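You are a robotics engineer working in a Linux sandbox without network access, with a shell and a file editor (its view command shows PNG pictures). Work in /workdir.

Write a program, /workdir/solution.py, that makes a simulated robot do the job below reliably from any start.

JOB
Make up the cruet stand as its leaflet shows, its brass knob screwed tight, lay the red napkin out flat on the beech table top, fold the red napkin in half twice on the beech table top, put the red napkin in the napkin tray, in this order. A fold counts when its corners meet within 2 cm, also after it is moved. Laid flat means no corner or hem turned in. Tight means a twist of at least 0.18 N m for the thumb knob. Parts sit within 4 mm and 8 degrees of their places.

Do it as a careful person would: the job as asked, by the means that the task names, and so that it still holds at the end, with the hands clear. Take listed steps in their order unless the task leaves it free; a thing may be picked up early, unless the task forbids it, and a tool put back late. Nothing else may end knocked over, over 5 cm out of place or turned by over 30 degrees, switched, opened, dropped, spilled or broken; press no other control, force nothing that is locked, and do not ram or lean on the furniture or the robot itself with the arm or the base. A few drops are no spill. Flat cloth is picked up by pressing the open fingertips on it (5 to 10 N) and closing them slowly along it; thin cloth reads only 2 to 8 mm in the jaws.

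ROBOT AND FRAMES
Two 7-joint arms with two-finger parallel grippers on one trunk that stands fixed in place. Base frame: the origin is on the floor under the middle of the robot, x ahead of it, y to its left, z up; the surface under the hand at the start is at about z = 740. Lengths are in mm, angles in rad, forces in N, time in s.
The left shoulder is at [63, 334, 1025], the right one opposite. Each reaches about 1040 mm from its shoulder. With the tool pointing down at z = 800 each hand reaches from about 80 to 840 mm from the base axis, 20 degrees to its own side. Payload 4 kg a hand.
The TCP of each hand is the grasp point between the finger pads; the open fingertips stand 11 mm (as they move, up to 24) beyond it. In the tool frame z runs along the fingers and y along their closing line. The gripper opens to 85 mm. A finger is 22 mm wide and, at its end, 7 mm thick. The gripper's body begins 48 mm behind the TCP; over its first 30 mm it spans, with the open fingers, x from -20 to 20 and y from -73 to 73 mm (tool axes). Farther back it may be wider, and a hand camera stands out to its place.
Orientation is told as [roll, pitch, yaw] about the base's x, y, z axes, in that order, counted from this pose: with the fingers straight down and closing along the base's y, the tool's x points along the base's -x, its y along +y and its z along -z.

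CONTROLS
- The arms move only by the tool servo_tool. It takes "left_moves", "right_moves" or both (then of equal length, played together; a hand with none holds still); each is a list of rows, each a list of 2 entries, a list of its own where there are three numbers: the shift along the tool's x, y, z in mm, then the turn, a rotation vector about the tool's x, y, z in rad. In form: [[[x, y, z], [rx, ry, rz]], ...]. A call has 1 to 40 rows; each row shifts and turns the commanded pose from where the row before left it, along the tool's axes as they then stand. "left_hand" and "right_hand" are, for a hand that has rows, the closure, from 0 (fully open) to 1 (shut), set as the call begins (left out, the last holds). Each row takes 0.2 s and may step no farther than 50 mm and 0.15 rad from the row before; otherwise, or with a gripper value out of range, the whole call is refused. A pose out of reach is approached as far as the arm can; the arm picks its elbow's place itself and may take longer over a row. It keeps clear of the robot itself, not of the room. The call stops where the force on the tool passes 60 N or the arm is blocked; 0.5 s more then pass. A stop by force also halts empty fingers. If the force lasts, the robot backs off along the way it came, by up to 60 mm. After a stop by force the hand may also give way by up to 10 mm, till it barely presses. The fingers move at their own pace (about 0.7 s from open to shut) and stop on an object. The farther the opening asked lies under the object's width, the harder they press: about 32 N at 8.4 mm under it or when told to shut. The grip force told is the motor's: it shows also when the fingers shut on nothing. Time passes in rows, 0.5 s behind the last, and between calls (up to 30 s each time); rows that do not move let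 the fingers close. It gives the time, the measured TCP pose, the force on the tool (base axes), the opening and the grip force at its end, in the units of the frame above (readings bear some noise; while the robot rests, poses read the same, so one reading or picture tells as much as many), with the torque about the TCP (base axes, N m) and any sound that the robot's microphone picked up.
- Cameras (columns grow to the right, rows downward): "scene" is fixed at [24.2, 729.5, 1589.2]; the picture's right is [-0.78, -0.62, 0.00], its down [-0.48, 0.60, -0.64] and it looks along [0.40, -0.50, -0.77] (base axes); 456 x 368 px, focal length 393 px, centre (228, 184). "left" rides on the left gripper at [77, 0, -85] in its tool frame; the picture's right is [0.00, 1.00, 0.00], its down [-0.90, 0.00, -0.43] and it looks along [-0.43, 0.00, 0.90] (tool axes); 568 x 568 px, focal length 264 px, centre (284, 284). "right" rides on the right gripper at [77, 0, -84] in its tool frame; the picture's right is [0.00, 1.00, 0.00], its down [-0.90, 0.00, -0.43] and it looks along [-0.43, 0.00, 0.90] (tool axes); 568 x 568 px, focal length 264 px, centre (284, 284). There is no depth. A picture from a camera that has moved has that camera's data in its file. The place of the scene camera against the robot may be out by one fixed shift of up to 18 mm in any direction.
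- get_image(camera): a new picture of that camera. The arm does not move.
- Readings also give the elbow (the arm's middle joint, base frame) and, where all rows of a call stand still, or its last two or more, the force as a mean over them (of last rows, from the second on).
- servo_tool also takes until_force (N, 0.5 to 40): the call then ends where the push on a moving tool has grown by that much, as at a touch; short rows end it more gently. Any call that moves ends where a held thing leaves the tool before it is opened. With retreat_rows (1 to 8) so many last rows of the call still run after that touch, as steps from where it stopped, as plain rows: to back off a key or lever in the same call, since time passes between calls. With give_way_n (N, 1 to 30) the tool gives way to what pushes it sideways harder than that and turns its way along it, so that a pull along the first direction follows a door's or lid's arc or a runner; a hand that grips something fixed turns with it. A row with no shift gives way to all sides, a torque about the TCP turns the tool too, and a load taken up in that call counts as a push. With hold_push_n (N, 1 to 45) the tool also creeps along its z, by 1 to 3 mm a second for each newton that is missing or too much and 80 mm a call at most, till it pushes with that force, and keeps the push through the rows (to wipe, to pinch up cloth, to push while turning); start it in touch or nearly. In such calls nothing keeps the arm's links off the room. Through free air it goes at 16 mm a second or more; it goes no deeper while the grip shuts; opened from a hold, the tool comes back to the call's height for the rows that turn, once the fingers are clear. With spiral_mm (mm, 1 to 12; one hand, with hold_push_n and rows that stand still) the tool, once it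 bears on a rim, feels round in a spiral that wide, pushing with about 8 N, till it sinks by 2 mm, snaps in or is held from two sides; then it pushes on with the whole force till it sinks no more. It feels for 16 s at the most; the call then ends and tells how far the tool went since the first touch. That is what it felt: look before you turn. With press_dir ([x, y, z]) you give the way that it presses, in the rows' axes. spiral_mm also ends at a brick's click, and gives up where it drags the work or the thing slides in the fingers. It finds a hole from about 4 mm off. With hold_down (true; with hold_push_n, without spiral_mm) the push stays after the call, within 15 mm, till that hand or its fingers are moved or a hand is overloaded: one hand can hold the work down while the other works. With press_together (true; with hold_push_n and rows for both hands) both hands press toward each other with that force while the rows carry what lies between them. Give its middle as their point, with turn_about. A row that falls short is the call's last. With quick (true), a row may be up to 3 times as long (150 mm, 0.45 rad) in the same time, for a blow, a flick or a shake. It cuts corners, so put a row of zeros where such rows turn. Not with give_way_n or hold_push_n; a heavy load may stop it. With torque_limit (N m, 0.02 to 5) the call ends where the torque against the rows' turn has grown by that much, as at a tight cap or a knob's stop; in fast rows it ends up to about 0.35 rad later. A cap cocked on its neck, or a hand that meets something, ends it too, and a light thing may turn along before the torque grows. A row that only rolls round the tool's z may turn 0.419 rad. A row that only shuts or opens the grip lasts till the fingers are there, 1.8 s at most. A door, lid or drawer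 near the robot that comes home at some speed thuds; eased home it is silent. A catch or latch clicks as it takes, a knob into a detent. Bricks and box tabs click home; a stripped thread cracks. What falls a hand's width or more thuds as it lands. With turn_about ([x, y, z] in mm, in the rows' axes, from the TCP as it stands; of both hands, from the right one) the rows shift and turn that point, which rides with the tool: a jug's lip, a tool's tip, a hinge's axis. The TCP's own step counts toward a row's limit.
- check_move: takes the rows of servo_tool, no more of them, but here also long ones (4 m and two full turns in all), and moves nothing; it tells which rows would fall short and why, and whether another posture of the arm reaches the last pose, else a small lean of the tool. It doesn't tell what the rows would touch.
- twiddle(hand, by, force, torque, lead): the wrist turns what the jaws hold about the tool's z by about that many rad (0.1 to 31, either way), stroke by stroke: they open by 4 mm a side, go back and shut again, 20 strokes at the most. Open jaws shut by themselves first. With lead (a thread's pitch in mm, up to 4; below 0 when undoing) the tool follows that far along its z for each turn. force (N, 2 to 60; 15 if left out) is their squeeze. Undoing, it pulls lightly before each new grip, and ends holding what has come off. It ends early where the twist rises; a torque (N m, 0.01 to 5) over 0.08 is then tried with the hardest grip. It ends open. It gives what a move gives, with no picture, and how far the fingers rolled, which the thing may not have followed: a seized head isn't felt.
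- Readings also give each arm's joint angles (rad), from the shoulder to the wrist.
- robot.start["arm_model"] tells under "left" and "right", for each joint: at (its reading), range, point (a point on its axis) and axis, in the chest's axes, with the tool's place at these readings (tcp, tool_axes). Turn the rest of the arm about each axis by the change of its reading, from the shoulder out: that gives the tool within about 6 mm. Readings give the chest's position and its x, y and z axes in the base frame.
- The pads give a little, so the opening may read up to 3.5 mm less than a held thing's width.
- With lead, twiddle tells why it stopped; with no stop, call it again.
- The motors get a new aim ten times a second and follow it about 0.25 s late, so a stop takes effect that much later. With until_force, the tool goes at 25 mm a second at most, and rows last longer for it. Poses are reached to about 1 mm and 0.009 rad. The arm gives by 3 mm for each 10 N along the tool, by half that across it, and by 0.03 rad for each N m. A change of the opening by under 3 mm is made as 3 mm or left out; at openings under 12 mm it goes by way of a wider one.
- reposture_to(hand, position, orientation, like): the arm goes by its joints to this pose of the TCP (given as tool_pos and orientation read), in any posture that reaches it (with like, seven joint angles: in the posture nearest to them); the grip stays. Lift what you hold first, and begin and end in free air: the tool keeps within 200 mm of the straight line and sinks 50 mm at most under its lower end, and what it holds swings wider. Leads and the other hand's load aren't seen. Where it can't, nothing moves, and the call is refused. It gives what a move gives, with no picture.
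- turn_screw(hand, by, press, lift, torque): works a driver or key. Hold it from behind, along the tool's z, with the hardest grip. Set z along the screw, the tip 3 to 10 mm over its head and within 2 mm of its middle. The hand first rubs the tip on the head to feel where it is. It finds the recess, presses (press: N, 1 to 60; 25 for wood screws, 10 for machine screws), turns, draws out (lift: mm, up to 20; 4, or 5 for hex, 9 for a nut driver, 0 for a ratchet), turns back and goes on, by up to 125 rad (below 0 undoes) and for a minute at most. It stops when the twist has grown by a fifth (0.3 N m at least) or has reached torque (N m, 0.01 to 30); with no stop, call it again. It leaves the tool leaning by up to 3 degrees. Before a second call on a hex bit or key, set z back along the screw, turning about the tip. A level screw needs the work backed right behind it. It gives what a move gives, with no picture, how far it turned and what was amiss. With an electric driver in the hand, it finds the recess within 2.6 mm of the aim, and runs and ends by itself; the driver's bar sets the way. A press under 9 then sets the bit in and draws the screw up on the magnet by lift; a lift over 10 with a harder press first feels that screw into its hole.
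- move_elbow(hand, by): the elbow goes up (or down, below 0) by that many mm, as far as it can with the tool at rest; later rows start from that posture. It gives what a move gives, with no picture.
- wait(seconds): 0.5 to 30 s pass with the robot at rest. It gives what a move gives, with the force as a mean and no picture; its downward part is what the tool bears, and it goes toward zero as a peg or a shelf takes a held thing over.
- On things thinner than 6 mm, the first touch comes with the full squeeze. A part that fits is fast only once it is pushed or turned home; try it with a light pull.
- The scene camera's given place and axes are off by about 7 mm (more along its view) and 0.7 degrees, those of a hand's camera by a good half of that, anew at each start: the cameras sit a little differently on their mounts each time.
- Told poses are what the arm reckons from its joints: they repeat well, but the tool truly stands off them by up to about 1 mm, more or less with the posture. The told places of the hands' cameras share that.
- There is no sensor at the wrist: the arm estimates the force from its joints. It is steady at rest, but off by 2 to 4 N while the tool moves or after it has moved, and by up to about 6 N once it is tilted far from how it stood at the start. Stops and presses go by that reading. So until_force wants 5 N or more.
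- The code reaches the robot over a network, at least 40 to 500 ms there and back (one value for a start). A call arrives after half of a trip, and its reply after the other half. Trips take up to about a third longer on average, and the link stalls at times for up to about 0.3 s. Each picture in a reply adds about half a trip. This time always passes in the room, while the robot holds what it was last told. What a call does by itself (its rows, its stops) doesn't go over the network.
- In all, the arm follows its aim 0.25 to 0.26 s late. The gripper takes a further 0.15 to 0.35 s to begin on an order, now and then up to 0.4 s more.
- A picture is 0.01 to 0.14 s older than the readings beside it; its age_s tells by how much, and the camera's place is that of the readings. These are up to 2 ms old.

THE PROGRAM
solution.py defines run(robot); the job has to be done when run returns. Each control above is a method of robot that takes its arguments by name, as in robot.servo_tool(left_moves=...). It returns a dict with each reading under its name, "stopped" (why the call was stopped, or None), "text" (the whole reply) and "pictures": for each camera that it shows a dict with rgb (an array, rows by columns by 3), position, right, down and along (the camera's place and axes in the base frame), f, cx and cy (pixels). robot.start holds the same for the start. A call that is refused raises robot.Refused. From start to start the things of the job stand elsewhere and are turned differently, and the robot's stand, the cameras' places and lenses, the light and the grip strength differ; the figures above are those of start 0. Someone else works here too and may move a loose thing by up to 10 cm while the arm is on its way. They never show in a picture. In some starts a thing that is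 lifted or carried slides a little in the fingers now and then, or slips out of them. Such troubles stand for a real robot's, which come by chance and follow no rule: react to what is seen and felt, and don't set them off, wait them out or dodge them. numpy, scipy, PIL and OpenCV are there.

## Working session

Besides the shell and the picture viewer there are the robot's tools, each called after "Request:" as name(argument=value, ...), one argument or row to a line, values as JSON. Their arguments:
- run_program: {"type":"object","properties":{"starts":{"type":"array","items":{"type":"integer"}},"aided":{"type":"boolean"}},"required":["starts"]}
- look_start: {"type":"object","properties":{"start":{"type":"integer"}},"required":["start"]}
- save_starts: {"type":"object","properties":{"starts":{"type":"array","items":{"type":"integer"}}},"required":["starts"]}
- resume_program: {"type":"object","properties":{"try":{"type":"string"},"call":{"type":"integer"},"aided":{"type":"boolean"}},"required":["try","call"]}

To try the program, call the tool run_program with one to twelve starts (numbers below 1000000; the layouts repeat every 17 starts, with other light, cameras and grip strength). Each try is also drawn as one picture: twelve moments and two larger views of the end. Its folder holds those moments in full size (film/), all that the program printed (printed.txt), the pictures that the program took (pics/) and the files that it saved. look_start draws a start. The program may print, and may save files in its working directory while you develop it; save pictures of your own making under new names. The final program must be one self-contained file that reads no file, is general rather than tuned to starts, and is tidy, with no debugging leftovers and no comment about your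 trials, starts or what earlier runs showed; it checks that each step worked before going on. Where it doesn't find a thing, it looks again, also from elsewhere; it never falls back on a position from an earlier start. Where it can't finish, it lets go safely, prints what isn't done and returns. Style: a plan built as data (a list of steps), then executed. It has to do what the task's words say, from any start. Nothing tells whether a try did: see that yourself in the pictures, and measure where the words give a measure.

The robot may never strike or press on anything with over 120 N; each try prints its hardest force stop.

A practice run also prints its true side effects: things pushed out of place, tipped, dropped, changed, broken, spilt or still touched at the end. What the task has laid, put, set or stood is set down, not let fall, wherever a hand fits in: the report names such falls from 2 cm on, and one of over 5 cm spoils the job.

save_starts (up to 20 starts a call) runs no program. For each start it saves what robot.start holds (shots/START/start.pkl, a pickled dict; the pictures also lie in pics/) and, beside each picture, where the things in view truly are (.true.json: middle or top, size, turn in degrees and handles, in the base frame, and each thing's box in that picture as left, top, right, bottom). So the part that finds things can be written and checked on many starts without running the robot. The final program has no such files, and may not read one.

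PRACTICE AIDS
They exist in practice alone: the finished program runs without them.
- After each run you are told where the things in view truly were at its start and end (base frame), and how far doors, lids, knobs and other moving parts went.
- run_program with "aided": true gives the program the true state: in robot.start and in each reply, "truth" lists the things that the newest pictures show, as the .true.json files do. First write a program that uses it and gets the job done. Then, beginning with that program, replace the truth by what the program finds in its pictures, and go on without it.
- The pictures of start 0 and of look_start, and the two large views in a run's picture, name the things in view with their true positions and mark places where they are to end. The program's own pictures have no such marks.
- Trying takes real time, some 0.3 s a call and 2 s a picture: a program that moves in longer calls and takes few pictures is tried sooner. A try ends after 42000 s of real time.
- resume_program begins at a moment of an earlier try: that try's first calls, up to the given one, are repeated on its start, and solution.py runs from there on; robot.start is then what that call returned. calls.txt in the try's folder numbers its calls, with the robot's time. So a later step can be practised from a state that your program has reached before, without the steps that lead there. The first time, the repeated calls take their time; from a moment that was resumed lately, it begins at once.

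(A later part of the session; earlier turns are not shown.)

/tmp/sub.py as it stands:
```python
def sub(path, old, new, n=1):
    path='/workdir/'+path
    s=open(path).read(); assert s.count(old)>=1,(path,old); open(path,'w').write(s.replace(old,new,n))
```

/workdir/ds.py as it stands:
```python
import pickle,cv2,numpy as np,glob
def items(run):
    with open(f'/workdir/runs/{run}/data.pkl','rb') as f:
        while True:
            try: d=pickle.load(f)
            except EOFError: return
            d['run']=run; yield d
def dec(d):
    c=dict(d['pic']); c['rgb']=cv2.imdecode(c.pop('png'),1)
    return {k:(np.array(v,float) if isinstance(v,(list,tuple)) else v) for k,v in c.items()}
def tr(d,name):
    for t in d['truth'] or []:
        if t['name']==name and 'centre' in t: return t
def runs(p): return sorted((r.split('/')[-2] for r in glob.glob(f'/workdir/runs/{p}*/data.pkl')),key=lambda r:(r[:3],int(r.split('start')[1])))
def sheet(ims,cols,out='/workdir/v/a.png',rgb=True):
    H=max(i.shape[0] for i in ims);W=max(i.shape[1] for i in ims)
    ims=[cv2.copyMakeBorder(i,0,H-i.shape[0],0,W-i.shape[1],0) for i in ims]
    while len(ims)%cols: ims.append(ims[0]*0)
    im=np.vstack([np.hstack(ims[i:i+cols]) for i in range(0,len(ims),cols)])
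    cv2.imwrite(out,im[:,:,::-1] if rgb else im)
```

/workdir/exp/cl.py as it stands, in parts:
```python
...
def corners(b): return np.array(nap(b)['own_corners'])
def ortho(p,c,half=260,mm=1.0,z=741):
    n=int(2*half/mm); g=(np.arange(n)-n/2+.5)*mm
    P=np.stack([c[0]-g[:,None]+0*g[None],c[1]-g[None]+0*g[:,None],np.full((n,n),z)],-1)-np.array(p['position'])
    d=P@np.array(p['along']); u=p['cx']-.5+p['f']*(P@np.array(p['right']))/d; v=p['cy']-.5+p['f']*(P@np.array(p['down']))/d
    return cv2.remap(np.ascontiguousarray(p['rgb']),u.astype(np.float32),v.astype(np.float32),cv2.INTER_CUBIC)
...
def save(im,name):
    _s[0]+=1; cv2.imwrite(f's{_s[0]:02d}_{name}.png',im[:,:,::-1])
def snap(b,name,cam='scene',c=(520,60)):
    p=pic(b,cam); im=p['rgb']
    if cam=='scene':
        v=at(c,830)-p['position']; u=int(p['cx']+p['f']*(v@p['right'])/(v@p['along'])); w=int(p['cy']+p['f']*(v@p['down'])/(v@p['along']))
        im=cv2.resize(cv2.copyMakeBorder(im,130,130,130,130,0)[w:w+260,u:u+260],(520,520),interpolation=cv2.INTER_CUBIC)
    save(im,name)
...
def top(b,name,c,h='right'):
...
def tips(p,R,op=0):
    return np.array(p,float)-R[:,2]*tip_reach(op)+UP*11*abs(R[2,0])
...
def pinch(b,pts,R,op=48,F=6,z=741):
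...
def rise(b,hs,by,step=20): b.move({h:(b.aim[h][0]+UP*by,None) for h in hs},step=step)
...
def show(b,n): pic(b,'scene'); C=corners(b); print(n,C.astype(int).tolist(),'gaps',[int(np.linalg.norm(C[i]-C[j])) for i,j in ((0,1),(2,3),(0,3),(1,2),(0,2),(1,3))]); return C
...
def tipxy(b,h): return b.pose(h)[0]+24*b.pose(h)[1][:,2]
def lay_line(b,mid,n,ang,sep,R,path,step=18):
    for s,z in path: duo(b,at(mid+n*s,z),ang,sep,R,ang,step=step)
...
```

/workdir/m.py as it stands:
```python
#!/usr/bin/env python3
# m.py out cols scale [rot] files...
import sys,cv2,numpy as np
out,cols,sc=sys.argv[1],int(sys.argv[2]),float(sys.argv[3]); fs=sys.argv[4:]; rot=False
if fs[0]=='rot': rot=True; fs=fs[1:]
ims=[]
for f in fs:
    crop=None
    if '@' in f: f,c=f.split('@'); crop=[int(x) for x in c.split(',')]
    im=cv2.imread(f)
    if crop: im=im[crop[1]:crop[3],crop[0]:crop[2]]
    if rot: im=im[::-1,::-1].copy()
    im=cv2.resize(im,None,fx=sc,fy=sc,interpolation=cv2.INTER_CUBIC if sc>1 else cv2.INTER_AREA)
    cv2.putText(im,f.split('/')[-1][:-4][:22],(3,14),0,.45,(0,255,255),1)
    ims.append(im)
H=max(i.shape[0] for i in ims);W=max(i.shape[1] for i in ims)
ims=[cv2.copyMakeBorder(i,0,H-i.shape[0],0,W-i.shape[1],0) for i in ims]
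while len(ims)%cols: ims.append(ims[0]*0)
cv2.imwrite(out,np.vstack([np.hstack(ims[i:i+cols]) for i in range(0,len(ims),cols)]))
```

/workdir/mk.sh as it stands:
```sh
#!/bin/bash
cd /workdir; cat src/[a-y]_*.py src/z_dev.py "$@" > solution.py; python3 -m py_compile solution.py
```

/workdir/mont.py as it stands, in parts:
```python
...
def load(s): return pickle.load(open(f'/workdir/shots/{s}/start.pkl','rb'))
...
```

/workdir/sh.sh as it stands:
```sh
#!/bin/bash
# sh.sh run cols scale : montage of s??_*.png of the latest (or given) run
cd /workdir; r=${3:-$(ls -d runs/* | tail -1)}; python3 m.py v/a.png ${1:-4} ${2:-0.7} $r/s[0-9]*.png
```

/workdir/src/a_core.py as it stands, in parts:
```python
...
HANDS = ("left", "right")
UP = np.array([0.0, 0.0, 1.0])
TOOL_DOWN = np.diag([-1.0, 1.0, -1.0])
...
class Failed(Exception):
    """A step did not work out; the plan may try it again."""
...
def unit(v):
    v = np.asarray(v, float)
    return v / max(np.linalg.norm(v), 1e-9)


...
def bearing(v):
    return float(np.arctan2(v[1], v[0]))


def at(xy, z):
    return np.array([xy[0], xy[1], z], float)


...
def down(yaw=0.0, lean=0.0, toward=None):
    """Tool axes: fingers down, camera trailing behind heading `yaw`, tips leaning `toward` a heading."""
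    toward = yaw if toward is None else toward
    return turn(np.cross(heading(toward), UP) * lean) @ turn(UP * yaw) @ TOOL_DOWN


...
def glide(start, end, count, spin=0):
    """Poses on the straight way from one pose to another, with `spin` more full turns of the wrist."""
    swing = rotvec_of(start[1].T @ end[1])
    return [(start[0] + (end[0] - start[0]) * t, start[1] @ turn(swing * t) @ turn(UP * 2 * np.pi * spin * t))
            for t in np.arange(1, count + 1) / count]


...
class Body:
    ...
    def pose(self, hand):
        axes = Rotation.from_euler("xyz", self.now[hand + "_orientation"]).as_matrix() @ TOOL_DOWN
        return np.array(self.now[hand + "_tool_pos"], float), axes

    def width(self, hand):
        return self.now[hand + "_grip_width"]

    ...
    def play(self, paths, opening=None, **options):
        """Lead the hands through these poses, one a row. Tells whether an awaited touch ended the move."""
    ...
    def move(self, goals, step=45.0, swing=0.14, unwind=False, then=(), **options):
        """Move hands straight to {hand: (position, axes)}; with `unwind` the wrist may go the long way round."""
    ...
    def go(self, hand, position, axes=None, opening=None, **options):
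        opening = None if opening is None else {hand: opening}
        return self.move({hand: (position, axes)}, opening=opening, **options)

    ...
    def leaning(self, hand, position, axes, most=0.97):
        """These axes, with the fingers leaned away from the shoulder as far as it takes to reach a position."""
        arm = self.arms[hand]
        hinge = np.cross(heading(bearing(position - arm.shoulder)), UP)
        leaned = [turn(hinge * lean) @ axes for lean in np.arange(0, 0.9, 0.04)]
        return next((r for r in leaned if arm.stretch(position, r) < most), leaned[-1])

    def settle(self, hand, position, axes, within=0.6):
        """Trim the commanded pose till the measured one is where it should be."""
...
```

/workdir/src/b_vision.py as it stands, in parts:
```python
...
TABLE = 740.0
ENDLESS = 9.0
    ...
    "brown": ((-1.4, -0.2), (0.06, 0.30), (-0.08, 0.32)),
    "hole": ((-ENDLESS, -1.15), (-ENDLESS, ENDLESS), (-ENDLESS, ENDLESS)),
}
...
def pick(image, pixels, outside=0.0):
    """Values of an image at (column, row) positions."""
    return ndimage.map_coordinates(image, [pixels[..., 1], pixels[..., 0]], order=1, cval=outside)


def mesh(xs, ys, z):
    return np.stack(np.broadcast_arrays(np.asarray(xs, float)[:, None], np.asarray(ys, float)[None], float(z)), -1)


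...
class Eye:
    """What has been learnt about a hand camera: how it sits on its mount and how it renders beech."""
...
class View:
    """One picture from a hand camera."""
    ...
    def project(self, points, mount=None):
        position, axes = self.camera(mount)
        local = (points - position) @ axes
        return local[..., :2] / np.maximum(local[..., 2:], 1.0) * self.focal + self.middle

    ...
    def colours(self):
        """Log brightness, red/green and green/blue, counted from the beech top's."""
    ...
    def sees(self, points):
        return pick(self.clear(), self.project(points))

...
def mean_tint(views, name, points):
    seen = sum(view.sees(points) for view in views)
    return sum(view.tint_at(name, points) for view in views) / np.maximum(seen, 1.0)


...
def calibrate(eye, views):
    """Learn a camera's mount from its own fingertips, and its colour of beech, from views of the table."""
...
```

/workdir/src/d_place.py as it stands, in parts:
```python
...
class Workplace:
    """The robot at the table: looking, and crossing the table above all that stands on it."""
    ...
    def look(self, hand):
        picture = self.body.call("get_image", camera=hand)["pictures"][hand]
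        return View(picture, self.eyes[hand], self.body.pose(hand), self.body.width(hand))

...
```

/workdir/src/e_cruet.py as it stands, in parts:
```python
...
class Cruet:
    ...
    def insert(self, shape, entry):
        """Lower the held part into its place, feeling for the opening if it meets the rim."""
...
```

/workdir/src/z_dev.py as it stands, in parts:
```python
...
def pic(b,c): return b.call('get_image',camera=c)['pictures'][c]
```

View /workdir/v/a.png

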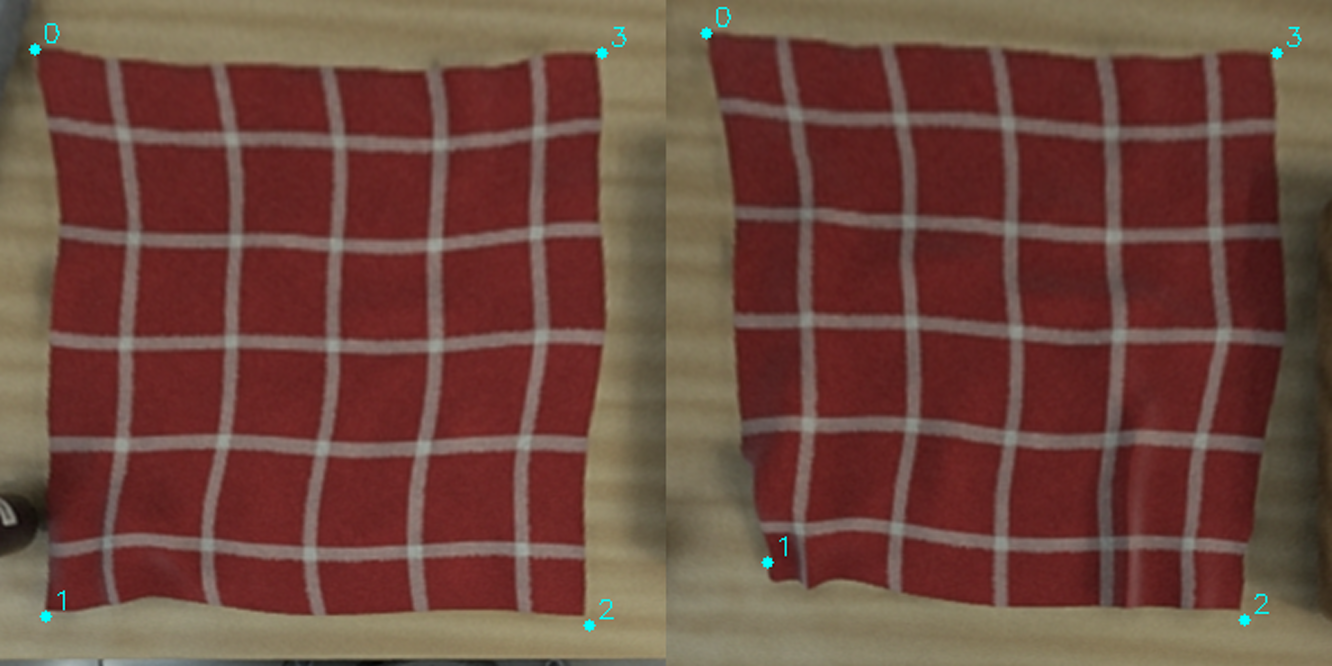

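```bash
cd /workdir
python3 - <<'E'
import sys; sys.path.insert(0,'/workdir')
import ds,numpy as np,cv2
src=''.join(open(f'/workdir/src/{n}').read() for n in ('a_core.py','b_vision.py','c_things.py','d_place.py'))
exec(src)
import pickle,glob,json
# colour statistics of the napkin in the right camera over all layouts
for s in (0,3,5,8,11,14,16):
    st=pickle.load(open(f'/workdir/shots/{s}/start.pkl','rb')); p=st['pictures']['right']
    ax=Rotation.from_euler('xyz',st['right_orientation']).as_matrix()@TOOL_DOWN
    eye=Eye(); v=View(p,eye,(np.array(st['right_tool_pos']),ax),85); calibrate(eye,[v])
    t=[x for x in json.load(open(f'/workdir/shots/{s}/pics/000_right.true.json')) if x['name']=='red napkin'] if isinstance(json.load(open(f'/workdir/shots/{s}/pics/000_right.true.json')),list) else None
    c=v.colours(); l,tp,r,b=t[0]['box']; px=c[tp:b,l:r].reshape(-1,3); red=px[px[:,1]>0.4]
    print(s,np.round(eye.mount,3),np.round(eye.beech,2),len(red),np.round(np.percentile(red,[5,50,95],axis=0).T,2).tolist())
E
```

```text
Traceback (most recent call last):
  File "<stdin>", line 12, in <module>
TypeError: 'NoneType' object is not subscriptable
```

```bash
cd /workdir; cat truth.py | head -20; cat > lib1.py <<'E'
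import sys,glob,pickle,json; sys.path.insert(0,'/workdir')
import ds
exec(''.join(open(f).read() for f in sorted(glob.glob('/workdir/src/[a-y]_*.py'))))
def start_view(s,h,eye=None):
    st=pickle.load(open(f'/workdir/shots/{s}/start.pkl','rb'))
    ax=Rotation.from_euler('xyz',st[h+'_orientation']).as_matrix()@TOOL_DOWN
    return View(st['pictures'][h],eye or Eye(),(np.array(st[h+'_tool_pos']),ax),85)
def item_view(d,eye):
    h=d['cam']; n=d['now']; ax=Rotation.from_euler('xyz',n[h+'_orientation']).as_matrix()@TOOL_DOWN
    return View(ds.dec(d),eye,(np.array(n[h+'_tool_pos']),ax),n[h+'_grip_width'])
def start_eye(s,h):
    v=start_view(s,h); calibrate(v.eye,[v]); return v.eye
def things(s,h):
    j=json.load(open(f'/workdir/shots/{s}/pics/000_{h}.true.json'))
    return j if isinstance(j,list) else next(v for v in j.values() if isinstance(v,list))
E
python3 - <<'E'
exec(open('/workdir/lib1.py').read())
for s in (0,3,5,8,11,14,16):
    v=start_view(s,'right'); eye=v.eye; calibrate(eye,[v])
    t=[x for x in things(s,'right') if x['name']=='red napkin']
    c=v.colours(); l,tp,r,b=t[0]['box']; px=c[tp:b,l:r].reshape(-1,3); red=px[px[:,1]>0.4]
    print(s,np.round(eye.mount,3),np.round(eye.beech,2),len(red),np.round(np.percentile(red,[5,50,95],axis=0).T.astype(float),2).tolist())
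E
```

```text
import json
def truth(s):
    seen={}
    for c in ['scene','left','right']:
        for t in json.load(open(f'/workdir/shots/{s}/pics/000_{c}.true.json'))['things']:
            seen[t['name']+('T' if 'top' in t else '')]=t
    return seen
0 [ 9.990e-01  8.180e-01 -7.602e+00  0.000e+00 -3.000e-03 -1.000e-03] [4.85 0.08 0.25] 2851 [[-1.58, -0.97, -0.58], [0.42, 0.67, 0.93], [-0.29, -0.23, -0.19]]
3 [-7.440e-01  3.965e+00 -3.882e+00  1.000e-03  3.000e-03  1.000e-03] [4.85 0.16 0.24] 3253 [[-1.55, -0.91, -0.52], [0.43, 0.67, 0.95], [-0.28, -0.24, -0.19]]
5 [-1.432e+00  5.530e-01 -4.990e-01 -0.000e+00 -1.000e-03 -4.000e-03] [5.34 0.18 0.3 ] 2619 [[-1.58, -0.92, -0.47], [0.43, 0.7, 0.9], [-0.26, -0.23, -0.2]]
8 [ 7.330e-01 -8.300e-01 -9.728e+00 -1.000e-03 -5.000e-03 -9.000e-03] [5.07 0.14 0.22] 2458 [[-1.23, -0.79, -0.55], [0.42, 0.63, 0.87], [-0.26, -0.23, -0.2]]
11 [-3.911e+00 -3.811e+00  1.436e+00 -2.000e-03  5.000e-03 -1.000e-03] [4.93 0.17 0.26] 3187 [[-1.56, -0.92, -0.54], [0.43, 0.71, 0.95], [-0.27, -0.23, -0.19]]
14 [-3.393e+00 -4.970e-01 -9.060e-01 -0.000e+00  1.000e-03  2.000e-03] [4.92 0.15 0.26] 3290 [[-1.44, -0.86, -0.47], [0.42, 0.64, 0.91], [-0.28, -0.24, -0.2]]
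16 [ 5.038e+00 -9.900e-01 -2.076e+00  0.000e+00 -2.000e-03 -1.000e-02] [5.14 0.17 0.26] 3064 [[-1.48, -0.9, -0.49], [0.43, 0.69, 0.88], [-0.27, -0.24, -0.2]]
```

```bash
cd /workdir; python3 - <<'E'
exec(open('/tmp/sub.py').read())
sub('src/b_vision.py','''    "hole": (''','''    "red": ((-ENDLESS, ENDLESS), (0.36, ENDLESS), (-0.50, -0.02)),
    "hole": (''')
E
cat > src/f_cloth.py <<'E'


# ---------------------------------------------------------------- seeing the napkin

SIDE, LYING = 318.0, TABLE + 1


def across(way):
    """The level direction to the left of another."""
    return np.cross(UP, unit(at(way, 0)))


def disc(radius):
    return cv2.getStructuringElement(cv2.MORPH_ELLIPSE, (2 * radius + 1,) * 2)


class Cloth:
    """The napkin as some views show it: mapped from straight above, a millimetre to a cell."""

    def __init__(self, views, middle, half=330, level=LYING):
        self.views, self.level = views, level
        self.origin = at(middle, level) - [half, half, 0]
        self.plane = self.origin + mesh(np.arange(2 * half), np.arange(2 * half), 0)
        red = (mean_tint(views, "red", self.plane) > 0).astype(np.uint8)
        labels, count = ndimage.label(cv2.morphologyEx(red, cv2.MORPH_CLOSE, disc(9)))
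        sizes = np.bincount(labels.ravel(), minlength=2)[1:]
        if sizes.max() < 2500:
            raise Failed("the napkin was not found")
        self.mask = ndimage.binary_fill_holes(labels == sizes.argmax() + 1)
        self.area, self.middle = float(self.mask.sum()), self.plane[self.mask].mean(0)
        border = max(cv2.findContours(self.mask.astype(np.uint8), cv2.RETR_EXTERNAL, cv2.CHAIN_APPROX_NONE)[0], key=len)
        self.outline = self.plane[border[:, 0, 1], border[:, 0, 0]]

    def covers(self, points):
        return pick(self.mask.astype(np.float32), (points - self.origin)[..., 1::-1]) > 0.5

    def paleness(self, points):
        """From 0 on the red ground to 1 on a stripe."""
        seen = sum(view.sees(points) for view in self.views)
        redness = sum(pick(view.colours()[..., 1], view.project(points)) * view.sees(points) for view in self.views)
        return np.clip((0.65 - redness / np.maximum(seen, 1e-3)) / 0.5, 0, 1) * (seen > 0.9) * self.covers(points)

    def on_stripe(self, point, way, reach=24):
        """The nearest point on a stripe that runs about along `way` near a point."""
        offsets = np.arange(-reach, reach + 0.1, 0.5)
        patch = at(point, self.level) + offsets[:, None, None] * across(way) + np.arange(-9, 10)[:, None] * unit(at(way, 0))
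        profile = ndimage.gaussian_filter1d(np.median(self.paleness(patch), 1), 5)
        if np.ptp(profile) < 0.2:
            raise Failed("the napkin's middle stripe cannot be made out")
        return at(point, self.level) + offsets[profile.argmax()] * across(way)

    def edge(self, point, way):
        """Where the cloth ends, going from a point on it along `way`."""
        line = at(point, self.level) + np.outer(np.arange(0, 400, 0.5), unit(at(way, 0)))
        return line[np.argmin(self.covers(line))]
E
cat >> exp/cl.py <<'E'
def workplace(robot,s=0):
    w=Workplace(robot)
    for h in HANDS:
        st=_pickle.load(open(f'/workdir/shots/{s}/start.pkl','rb')); ax=Rotation.from_euler('xyz',st[h+'_orientation']).as_matrix()@TOOL_DOWN
        calibrate(w.eyes[h],[View(st['pictures'][h],w.eyes[h],(np.array(st[h+'_tool_pos']),ax),85)])
    return w,w.body
E
cat > exp/f1.py <<'E'
def run(robot):
    w,b=workplace(robot); c=(500,70); pic(b,'right'); C=corners(b)
    m=at(C.mean(0),0); n=unit(at(C[2]+C[3]-C[0]-C[1],0)); e=across(n); ang=bearing(e)
    R={'left':down(ang+np.pi),'right':down(ang)}
    b.go('right',at(m+e*10,900),R['right'],opening=85,unwind=True); cl=Cloth([w.look('right')],m+e*80)
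    hem=cl.edge(cl.on_stripe(m+e*25,e),-e); spine=cl.edge(cl.on_stripe(m+e*130,e),e); print(m,hem,spine)
    pts={'right':cl.on_stripe(hem+e*17,e),'left':cl.on_stripe(spine-e*17,e)}; print(pts)
    b.go('right',at(pts['right']-e*30,880),R['right'],opening=44)
    b.go('left',at(pts['left']+e*0+[0,100,0],930),R['left'],unwind=True)
    pinch(b,{'left':pts['left']},R,op=44,F=8); snap(b,'A','right'); show(b,'A')
    rise(b,['left'],15); snap(b,'A15','right')
    cl=Cloth([w.look('right')],m+e*80); pts['right']=cl.on_stripe(pts['right'],e); print(pts)
    pinch(b,{'right':pts['right']},R,op=44,F=8); snap(b,'B','right'); show(b,'B')
    sep=float(np.linalg.norm((tipxy(b,'left')-tipxy(b,'right'))[:2])); m=(tipxy(b,'left')+tipxy(b,'right'))/2; ang=bearing(tipxy(b,'left')-tipxy(b,'right'))
    lay_line(b,m,n,ang,sep,R,[(0,790)]); snap(b,'790','right'); show(b,'790')
    lay_line(b,m,n,ang,sep,R,[(0,830),(-60,920)]); show(b,'up')
    lay_line(b,m,n,ang,sep,R,[(-100,905),(-20,860),(70,790),(120,754)])
    b.play({h:[b.aim[h]] for h in HANDS},{h:44 for h in HANDS}); snap(b,'opened','right')
    rise(b,HANDS,60)
    C=top(b,'fold2',c); show(b,'fold2')
E
./mk.sh exp/cl.py exp/f1.py
```

```text
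(no output)
```

Request:
resume_program(
  try="029_start0",
  call=183,
  aided=true,
)

```text
start 0: the program crashed; ended at 459 s after 17 calls; force stops 0; side effects: tt napkin is still touched; picture: runs/041_start0/film.png
truly, at the start (base frame, mm): cruet stand middle [625.0, 358.0, 803.0], turned -108.0 degrees; handle post middle [487.0, 543.0, 796.0], turned -90.0 degrees; salt shaker middle [344.0, 370.0, 778.0], turned -42.0 degrees; pepper shaker middle [376.0, 288.0, 778.0], turned 62.0 degrees; sesame oil cruet middle [481.0, 378.0, 784.0], turned -110.0 degrees; rice vinegar cruet middle [376.0, 443.0, 784.0], turned -11.0 degrees; thumb knob middle [441.0, 585.0, 751.0], turned -153.0 degrees; red napkin middle [765.0, -213.0, 770.0], its own corners [[749.0, -84.0, 759.0], [663.0, -251.0, 756.0], [801.0, -341.0, 757.0], [862.0, -172.0, 757.0]], 32% lying open; beech table top top [648.0, 100.0, 740.0], turned -90.0 degrees; napkin tray top [458.0, -220.0, 745.0], turned -90.0 degrees; napkin tray middle [458.0, -220.0, 754.0], turned -90.0 degrees; peg board middle [457.0, 543.0, 755.0], turned -90.0 degrees; leaflet middle [848.0, 332.0, 873.0], turned -89.0 degrees
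truly, at the end (base frame, mm): cruet stand middle [625.0, 358.0, 803.0], turned -108.0 degrees; handle post middle [487.0, 543.0, 796.0], turned -90.0 degrees; salt shaker middle [344.0, 370.0, 778.0], turned -42.0 degrees; pepper shaker middle [376.0, 288.0, 778.0], turned 62.0 degrees; sesame oil cruet middle [481.0, 378.0, 784.0], turned -110.0 degrees; rice vinegar cruet middle [376.0, 443.0, 784.0], turned -11.0 degrees; thumb knob middle [441.0, 585.0, 751.0], turned -153.0 degrees; red napkin middle [543.0, 86.0, 744.0], its own corners [[484.0, 250.0, 744.0], [477.0, 242.0, 753.0], [466.0, -61.0, 741.0], [474.0, -63.0, 741.0]], 49% lying open; beech table top top [648.0, 100.0, 740.0], turned -90.0 degrees; napkin tray middle [458.0, -220.0, 754.0], turned -90.0 degrees; linen basket middle [764.0, -214.0, 758.0], turned -111.0 degrees; leaflet middle [848.0, 332.0, 873.0], turned -89.0 degrees
[464.25  92.5    0.  ] [450.70110324  90.86372476 741.        ] [606.92940473  78.65848756 741.        ]
{'right': array([467.62773395,  87.90751556, 741.        ]), 'left': array([589.9355515,  79.1156007, 741.       ])}
pinched [('left', 2.0)]
A [[484, 250, 744], [477, 242, 753], [468, -61, 741], [474, -63, 741]] gaps [13, 6, 313, 303, 311, 305]
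{'right': array([467.58740044,  86.40805792, 741.        ]), 'left': array([589.9355515,  79.1156007, 741.       ])}
Traceback (most recent call last):
  File "solution.py", line 1616, in run
    pinch(b,{'right':pts['right']},R,op=44,F=8); snap(b,'B','right'); show(b,'B')
    ~~~~~^^^^^^^^^^^^^^^^^^^^^^^^^^^^^^^^^^^^^^
  File "solution.py", line 1550, in pinch
    b.move({h:(tips(at(p,860),R[h],op),b.leaning(h,tips(at(p,860),R[h],op),R[h],0.985)) for h,p in pts.items()},opening={h:op for h in pts},unwind=True)
    ~~~~~~^^^^^^^^^^^^^^^^^^^^^^^^^^^^^^^^^^^^^^^^^^^^^^^^^^^^^^^^^^^^^^^^^^^^^^^^^^^^^^^^^^^^^^^^^^^^^^^^^^^^^^^^^^^^^^^^^^^^^^^^^^^^^^^^^^^^^^^^^^^^^^
  File "solution.py", line 232, in move
    return self.play({h: glide(self.aim[h], g, count, spins[h]) for h, g in goals.items()}, **options)
           ~~~~~~~~~^^^^^^^^^^^^^^^^^^^^^^^^^^^^^^^^^^^^^^^^^^^^^^^^^^^^^^^^^^^^^^^^^^^^^^^^^^^^^^^^^^
  File "solution.py", line 1590, in _play2
    try: return _play(self,*a,**k)
                ~~~~~^^^^^^^^^^^^^
  File "solution.py", line 190, in play
    raise OutOfReach(f"the {hand} hand cannot reach {np.round(aim_p)}")
<run_path>.OutOfReach: the right hand cannot reach [468.  86. 881.]
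```

```bash
cd /workdir; ./sh.sh 3 0.7
```

```text
(no output)
```

View /workdir/v/a.png

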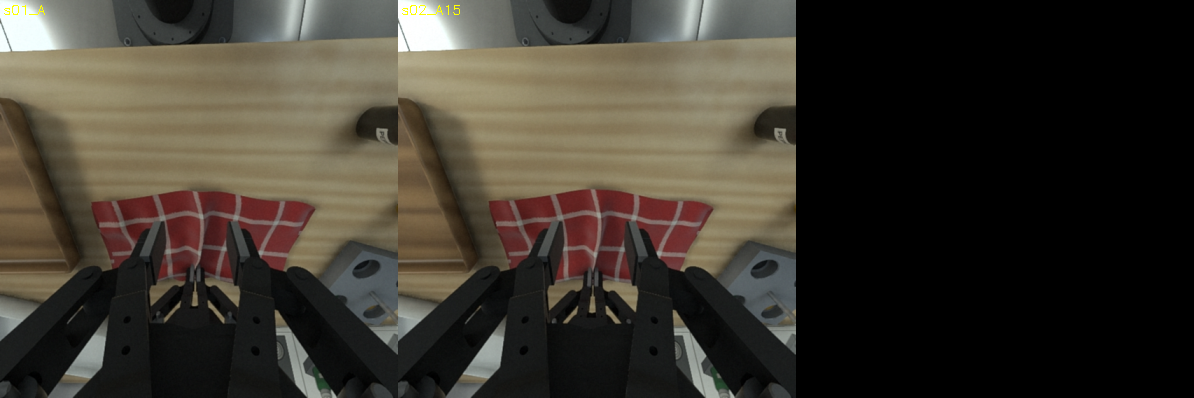

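```bash
cd /workdir; grep -v " pic " runs/041_start0/log.txt | cut -c1-330 | tail -9
```

```text
#5 441.9 servo L23 [591.4, 179.6, 931.0] [0.0, 0.0, 3.11] q[1.3, 0.1, 1.2, -0.3] F[-1, 1, 0] w39.9 g0.0  [3s] 
#6 443.3 servo L3 [591.2, 79.8, 882.3] [0.0, 0.0, 3.12] q[1.2, 0.1, 1.2, -0.5] F[1, 2, 0] w43.9 g0.0  [1s] 
#7 445.3 servo L4 [591.7, 78.8, 771.2] [0.0, 0.0, 3.12] q[1.3, 0.5, 1.0, -0.7] F[0, 0, 0] w43.9 g0.2  [2s] 
#8 446.4 servo L1 [589.8, 79.0, 769.9] [-0.0, 0.0, 3.12] q[1.3, 0.5, 1.0, -0.7] F[0, 0, 0] w43.9 g0.2  [3s] 
#9 448.4 servo L6 [590.9, 78.8, 763.6] [-0.0, 0.0, 3.12] q[1.3, 0.5, 1.0, -0.7] F[-2, 1, 8] w44.6 g1.2  [5s] 
#10 454.5 servo L3 [592.1, 79.8, 765.8] [0.0, 0.01, 3.12] q[1.3, 0.5, 0.9, -0.7] F[0, 2, 8] w2.0 g11.8  [24s] 
#11 455.5 servo L1 [592.1, 79.8, 765.8] [0.0, 0.01, 3.12] q[1.3, 0.5, 0.9, -0.7] F[0, 2, 8] w2.0 g11.3  [4s] 
#14 457.3 servo L1 [590.1, 79.5, 775.4] [0.0, 0.0, 3.12] q[1.3, 0.5, 1.0, -0.7] F[0, 1, 0] w2.0 g11.0  [5s] 
#17 459.3 servo R1 [457.2, 86.8, 880.9] [-0.0, 0.0, -0.02] q[1.2, 0.8, 1.3, 1.8] F[0, 0, 1] w44.6 g0.2  [5s] {'right hand out of reach, approached as far as the arm can': 'row 1 (row 1: the arm would meet the other arm; short by 10.0 mm and 0.0 rad)'}
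```

```bash
cd /workdir; cat >> exp/cl.py <<'E'
def hover(b,pts,R,op,z=749):
    b.move({h:(tips(at(p,860),R[h],op),b.leaning(h,tips(at(p,860),R[h],op),R[h],0.985)) for h,p in pts.items()},opening={h:op for h in pts},unwind=True)
    b.move({h:(tips(at(p,z),R[h],op),R[h]) for h,p in pts.items()},step=30)
    for h,p in pts.items(): b.settle(h,tips(at(p,z),R[h],op),R[h],1.0)
def nip(b,hs,F=8):
    b.play({h:[b.aim[h]]*6 for h in hs},hold_push_n=F)
    b.play({h:[b.aim[h]]*3 for h in hs},{h:0 for h in hs},hold_push_n=F)
    for h in hs: b.aim[h]=b.pose(h)
    b.play({h:[b.aim[h]] for h in hs},{h:0 for h in hs})
    print('pinched',[(h,b.width(h)) for h in hs])
E
python3 - <<'E'
exec(open('/tmp/sub.py').read())
sub('exp/f1.py','''    b.go('right',at(pts['right']-e*30,880),R['right'],opening=44)
    b.go('left',at(pts['left']+e*0+[0,100,0],930),R['left'],unwind=True)
    pinch(b,{'left':pts['left']},R,op=44,F=8); snap(b,'A','right'); show(b,'A')
    rise(b,['left'],15); snap(b,'A15','right')
''','''    b.go('left',at(pts['left']+e*40+[0,100,0],900),R['left'],unwind=True)
    hover(b,pts,R,46,757)
    nip(b,['left']); snap(b,'A','right'); show(b,'A')
    rise(b,['left'],25); snap(b,'A15','right'); show(b,'A25')
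''')
sub('exp/f1.py','''    pinch(b,{'right':pts['right']},R,op=44,F=8); snap''','''    b.go('right',tips(at(pts['right'],752),R['right'],46),R['right']); nip(b,['right']); snap''')
E
./mk.sh exp/cl.py exp/f1.py
```

```text
(no output)
```

Request:
resume_program(
  try="029_start0",
  call=183,
  aided=true,
)

```text
start 0: the program crashed; ended at 459 s after 15 calls; force stops 0; side effects: tt napkin is still touched; picture: runs/042_start0/film.png
truly, at the start (base frame, mm): cruet stand middle [625.0, 358.0, 803.0], turned -108.0 degrees; handle post middle [487.0, 543.0, 796.0], turned -90.0 degrees; salt shaker middle [344.0, 370.0, 778.0], turned -42.0 degrees; pepper shaker middle [376.0, 288.0, 778.0], turned 62.0 degrees; sesame oil cruet middle [481.0, 378.0, 784.0], turned -110.0 degrees; rice vinegar cruet middle [376.0, 443.0, 784.0], turned -11.0 degrees; thumb knob middle [441.0, 585.0, 751.0], turned -153.0 degrees; red napkin middle [765.0, -213.0, 770.0], its own corners [[749.0, -84.0, 759.0], [663.0, -251.0, 756.0], [801.0, -341.0, 757.0], [862.0, -172.0, 757.0]], 32% lying open; beech table top top [648.0, 100.0, 740.0], turned -90.0 degrees; napkin tray top [458.0, -220.0, 745.0], turned -90.0 degrees; napkin tray middle [458.0, -220.0, 754.0], turned -90.0 degrees; peg board middle [457.0, 543.0, 755.0], turned -90.0 degrees; leaflet middle [848.0, 332.0, 873.0], turned -89.0 degrees
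truly, at the end (base frame, mm): cruet stand middle [625.0, 358.0, 803.0], turned -108.0 degrees; handle post middle [487.0, 543.0, 796.0], turned -90.0 degrees; salt shaker middle [344.0, 370.0, 778.0], turned -42.0 degrees; pepper shaker middle [376.0, 288.0, 778.0], turned 62.0 degrees; sesame oil cruet middle [481.0, 378.0, 784.0], turned -110.0 degrees; rice vinegar cruet middle [376.0, 443.0, 784.0], turned -11.0 degrees; thumb knob middle [441.0, 585.0, 751.0], turned -153.0 degrees; red napkin middle [544.0, 87.0, 748.0], its own corners [[481.0, 240.0, 744.0], [474.0, 231.0, 753.0], [466.0, -49.0, 741.0], [472.0, -52.0, 741.0]], 43% lying open; beech table top top [648.0, 100.0, 740.0], turned -90.0 degrees; napkin tray top [458.0, -220.0, 745.0], turned -90.0 degrees; napkin tray middle [458.0, -220.0, 754.0], turned -90.0 degrees; linen basket middle [764.0, -214.0, 758.0], turned -111.0 degrees; leaflet middle [848.0, 332.0, 873.0], turned -89.0 degrees
[464.25  92.5    0.  ] [449.70146482  90.89061377 741.        ] [606.42958552  78.67193207 741.        ]
{'right': array([466.62809553,  87.93440457, 741.        ]), 'left': array([589.43573229,  79.12904521, 741.        ])}
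pinched [('left', 2.6)]
A [[482, 240, 743], [474, 231, 752], [466, -50, 741], [472, -52, 741]] gaps [15, 6, 292, 281, 290, 283]
A25 [[481, 240, 744], [474, 231, 753], [466, -49, 741], [472, -52, 741]] gaps [14, 6, 292, 280, 289, 283]
Traceback (most recent call last):
  File "solution.py", line 1625, in run
    cl=Cloth([w.look('right')],m+e*80); pts['right']=cl.on_stripe(pts['right'],e); print(pts)
                                                     ~~~~~~~~~~~~^^^^^^^^^^^^^^^^
  File "solution.py", line 1458, in on_stripe
    raise Failed("the napkin's middle stripe cannot be made out")
<run_path>.Failed: the napkin's middle stripe cannot be made out
```

```bash
cd /workdir; ./sh.sh 3 0.7
```

```text
(no output)
```

View /workdir/v/a.png

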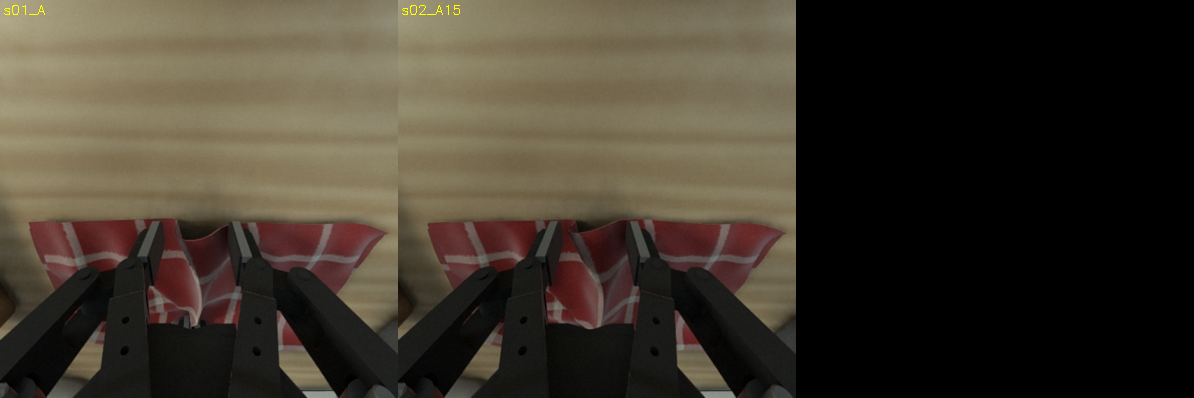

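```bash
cd /workdir; cat > exp/f1.py <<'E'
def run(robot):
    w,b=workplace(robot); c=(500,70); pic(b,'right'); C=corners(b)
    m=at(C.mean(0),0); n=unit(at(C[2]+C[3]-C[0]-C[1],0)); e=across(n); ang=bearing(e)
    R={'left':down(ang+np.pi),'right':down(ang)}
    b.go('right',at(m+e*10,900),R['right'],opening=85,unwind=True); cl=Cloth([w.look('right')],m+e*80)
    hem=cl.edge(cl.on_stripe(m+e*25,e),-e); print(m,hem)
    hover(b,{'right':hem+e*12},R,60); b.play({'right':[b.aim['right']]*6},hold_push_n=3); b.aim['right']=b.pose('right')
    b.play({'right':glide(b.aim['right'],(b.aim['right'][0]+e*20,R['right']),6)},hold_push_n=3); b.aim['right']=b.pose('right')
    rise(b,['right'],20); b.go('right',at(m+e*10,860),R['right'],opening=85); v=w.look('right'); show(b,'pushed')
    save(ortho(pic(b,'right'),m+e*40,130,.5),'pushed'); cl=Cloth([v],m+e*80)
    hem=cl.edge(cl.on_stripe(hem+e*30,e),-e); hem=cl.edge(cl.on_stripe(hem+e*4,e),-e); spine=cl.edge(cl.on_stripe(m+e*130,e),e)
    pts={'right':hem-e*4,'left':cl.on_stripe(spine-e*15,e)}; print(hem,pts)
    b.go('right',at(pts['right']-e*10,884),R['right'],opening=44)
    b.go('left',at(pts['left']+e*40+[0,100,0],900),R['left'],unwind=True)
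    hover(b,pts,R,45); snap(b,'hover','right')
    nip(b,HANDS,7); snap(b,'B','right'); show(b,'B')
    sep=float(np.linalg.norm((tipxy(b,'left')-tipxy(b,'right'))[:2])); m=(tipxy(b,'left')+tipxy(b,'right'))/2; ang=bearing(tipxy(b,'left')-tipxy(b,'right'))
    lay_line(b,m,n,ang,sep,R,[(0,790)]); snap(b,'790','right'); show(b,'790')
    lay_line(b,m,n,ang,sep,R,[(0,830),(-60,920)]); show(b,'up')
    lay_line(b,m,n,ang,sep,R,[(-100,905),(-20,860),(70,790),(120,754)])
    b.play({h:[b.aim[h]] for h in HANDS},{h:44 for h in HANDS}); snap(b,'opened','right')
    rise(b,HANDS,60)
    C=top(b,'fold2',c); show(b,'fold2')
E
./mk.sh exp/cl.py exp/f1.py
```

```text
(no output)
```

Request:
resume_program(
  try="029_start0",
  call=183,
  aided=true,
)

```text
start 0: the program ran to its end; ended at 496 s after 42 calls; force stops 0; side effects: none; picture: runs/043_start0/film.png
truly, at the start (base frame, mm): cruet stand middle [625.0, 358.0, 803.0], turned -108.0 degrees; handle post middle [487.0, 543.0, 796.0], turned -90.0 degrees; salt shaker middle [344.0, 370.0, 778.0], turned -42.0 degrees; pepper shaker middle [376.0, 288.0, 778.0], turned 62.0 degrees; sesame oil cruet middle [481.0, 378.0, 784.0], turned -110.0 degrees; rice vinegar cruet middle [376.0, 443.0, 784.0], turned -11.0 degrees; thumb knob middle [441.0, 585.0, 751.0], turned -153.0 degrees; red napkin middle [765.0, -213.0, 770.0], its own corners [[749.0, -84.0, 759.0], [663.0, -251.0, 756.0], [801.0, -341.0, 757.0], [862.0, -172.0, 757.0]], 32% lying open; beech table top top [648.0, 100.0, 740.0], turned -90.0 degrees; napkin tray top [458.0, -220.0, 745.0], turned -90.0 degrees; napkin tray middle [458.0, -220.0, 754.0], turned -90.0 degrees; peg board middle [457.0, 543.0, 755.0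], turned -90.0 degrees; leaflet middle [848.0, 332.0, 873.0], turned -89.0 degrees
truly, at the end (base frame, mm): cruet stand middle [625.0, 358.0, 803.0], turned -108.0 degrees; handle post middle [487.0, 543.0, 796.0], turned -90.0 degrees; salt shaker middle [344.0, 370.0, 778.0], turned -42.0 degrees; pepper shaker middle [376.0, 288.0, 778.0], turned 62.0 degrees; sesame oil cruet middle [481.0, 378.0, 784.0], turned -110.0 degrees; rice vinegar cruet middle [376.0, 443.0, 784.0], turned -11.0 degrees; thumb knob middle [441.0, 585.0, 751.0], turned -153.0 degrees; red napkin middle [550.0, 15.0, 746.0], its own corners [[488.0, 119.0, 743.0], [470.0, 108.0, 750.0], [482.0, 88.0, 741.0], [533.0, 94.0, 741.0]], 30% lying open; beech table top top [648.0, 100.0, 740.0], turned -90.0 degrees; napkin tray top [458.0, -220.0, 745.0], turned -90.0 degrees; peg board middle [457.0, 543.0, 755.0], turned -90.0 degrees; napkin tray middle [458.0, -220.0, 754.0], turned -90.0 degrees
[464.25  92.5    0.  ] [449.70146482  90.89061377 741.        ]
pushed [[472, 252, 743], [465, 245, 753], [456, -64, 741], [466, -62, 741]] gaps [14, 10, 314, 309, 316, 307]
[456.57793326  86.2040178  741.        ] {'right': array([452.57937956,  86.31157383, 741.        ]), 'left': array([597.9326589 ,  78.90048864, 741.        ])}
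pinched [('left', 3.3), ('right', 2.6)]
B [[478, 235, 743], [469, 226, 751], [457, -50, 741], [473, -50, 741]] gaps [15, 16, 285, 276, 285, 276]
790 [[474, 220, 743], [465, 210, 751], [457, -35, 741], [473, -35, 741]] gaps [15, 16, 255, 245, 255, 245]
up [[478, 165, 773], [464, 171, 782], [476, 142, 779], [512, 147, 775]] gaps [17, 36, 38, 31, 23, 54]
fold2 call 41 open 0.3 [[488, 119, 743], [470, 108, 750], [482, 88, 741], [533, 94, 741]] sides [51, 22, 25, 51] diag [31, 65]
fold2 [[488, 119, 743], [470, 108, 750], [482, 88, 741], [533, 94, 741]] gaps [22, 51, 51, 25, 31, 65]
```

```bash
cd /workdir; ./sh.sh 3 0.7
```

```text
(no output)
```

View /workdir/v/a.png

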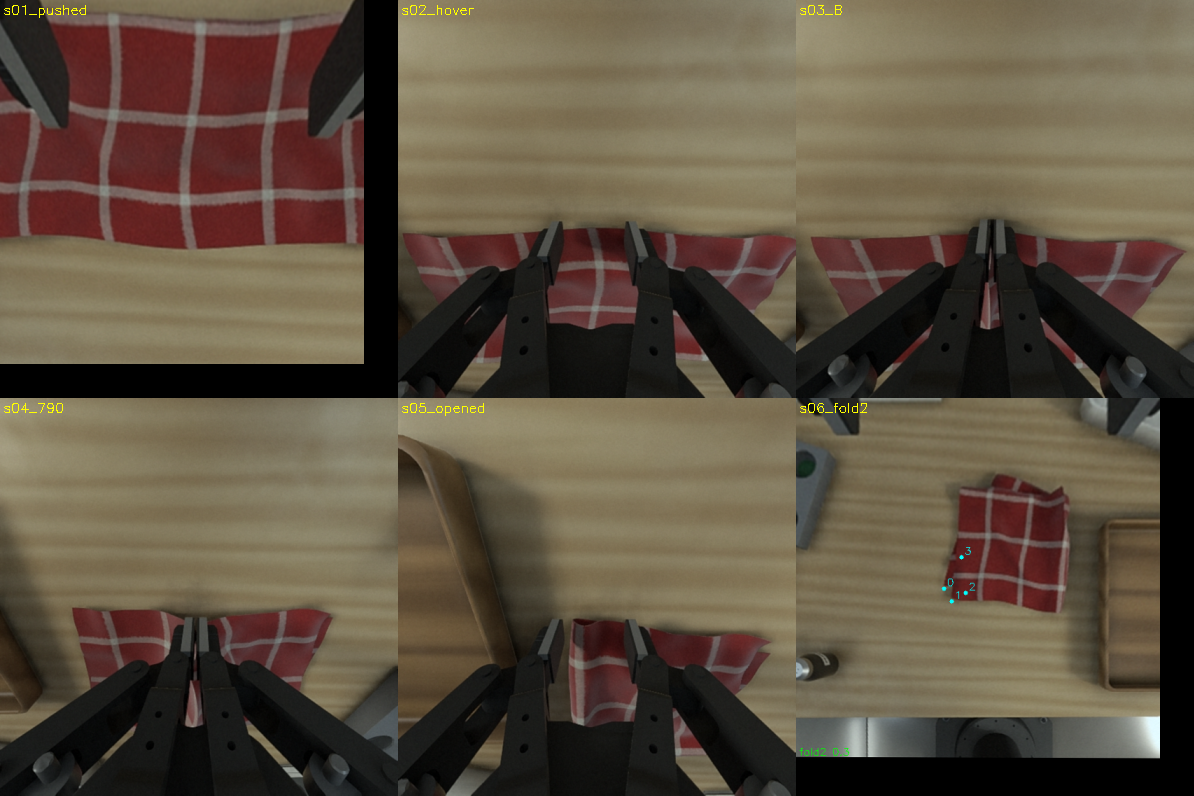

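```bash
cd /workdir; python3 - <<'E'
s=open('exp/f1.py').read()
a=s.index("    hover(b,{'right':hem+e*12}"); z=s.index("    b.go('right',at(pts['right']-e*10,884)")
s=s[:a]+"""    spine=cl.edge(cl.on_stripe(m+e*130,e),e)
    pts={'right':cl.on_stripe(hem+e*17,e),'left':cl.on_stripe(spine-e*15,e)}; print(hem,pts)
"""+s[z:]
s=s.replace("lay_line(b,m,n,ang,sep,R,[(0,830),(-60,920)]); show(b,'up')","sep+=5; lay_line(b,m,n,ang,sep,R,[(0,830),(-60,920)]); show(b,'up'); snap(b,'up','right')")
open('exp/f1.py','w').write(s)
E
./mk.sh exp/cl.py exp/f1.py
```

```text
(no output)
```

Request:
resume_program(
  try="029_start0",
  call=183,
  aided=true,
)

```text
start 0: the program ran to its end; ended at 483 s after 34 calls; force stops 0; side effects: none; picture: runs/044_start0/film.png
truly, at the start (base frame, mm): cruet stand middle [625.0, 358.0, 803.0], turned -108.0 degrees; handle post middle [487.0, 543.0, 796.0], turned -90.0 degrees; salt shaker middle [344.0, 370.0, 778.0], turned -42.0 degrees; pepper shaker middle [376.0, 288.0, 778.0], turned 62.0 degrees; sesame oil cruet middle [481.0, 378.0, 784.0], turned -110.0 degrees; rice vinegar cruet middle [376.0, 443.0, 784.0], turned -11.0 degrees; thumb knob middle [441.0, 585.0, 751.0], turned -153.0 degrees; red napkin middle [765.0, -213.0, 770.0], its own corners [[749.0, -84.0, 759.0], [663.0, -251.0, 756.0], [801.0, -341.0, 757.0], [862.0, -172.0, 757.0]], 32% lying open; beech table top top [648.0, 100.0, 740.0], turned -90.0 degrees; napkin tray top [458.0, -220.0, 745.0], turned -90.0 degrees; napkin tray middle [458.0, -220.0, 754.0], turned -90.0 degrees; peg board middle [457.0, 543.0, 755.0], turned -90.0 degrees; leaflet middle [848.0, 332.0, 873.0], turned -89.0 degrees
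truly, at the end (base frame, mm): cruet stand middle [625.0, 358.0, 803.0], turned -108.0 degrees; handle post middle [487.0, 543.0, 796.0], turned -90.0 degrees; salt shaker middle [344.0, 370.0, 778.0], turned -42.0 degrees; pepper shaker middle [376.0, 288.0, 778.0], turned 62.0 degrees; sesame oil cruet middle [481.0, 378.0, 784.0], turned -110.0 degrees; rice vinegar cruet middle [376.0, 443.0, 784.0], turned -11.0 degrees; thumb knob middle [441.0, 585.0, 751.0], turned -153.0 degrees; red napkin middle [572.0, 34.0, 750.0], its own corners [[622.0, 141.0, 746.0], [457.0, 100.0, 750.0], [461.0, 90.0, 741.0], [581.0, 95.0, 741.0]], 33% lying open; beech table top top [648.0, 100.0, 740.0], turned -90.0 degrees; napkin tray top [458.0, -220.0, 745.0], turned -90.0 degrees; peg board middle [457.0, 543.0, 755.0], turned -90.0 degrees; napkin tray middle [458.0, -220.0, 754.0], turned -90.0 degrees
[464.25  92.5    0.  ] [450.70110324  90.86372476 741.        ]
[450.70110324  90.86372476 741.        ] {'right': array([467.62773395,  87.90751556, 741.        ]), 'left': array([591.93482835,  79.06182269, 741.        ])}
pinched [('left', 1.7), ('right', 2.0)]
B [[467, 236, 744], [460, 227, 753], [451, -47, 741], [461, -51, 741]] gaps [14, 10, 287, 274, 283, 278]
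790 [[469, 226, 744], [458, 211, 750], [452, -39, 741], [464, -42, 741]] gaps [19, 12, 268, 250, 265, 253]
up [[601, 180, 746], [460, 147, 781], [460, 135, 781], [573, 110, 741]] gaps [148, 122, 75, 12, 152, 125]
fold2 call 33 open 0.33 [[622, 141, 746], [457, 100, 750], [461, 90, 741], [581, 95, 741]] sides [61, 170, 14, 120] diag [168, 124]
fold2 [[622, 141, 746], [457, 100, 750], [461, 90, 741], [581, 95, 741]] gaps [170, 120, 61, 14, 168, 124]
```

```bash
cd /workdir; ./sh.sh 3 0.7
```

```text
(no output)
```

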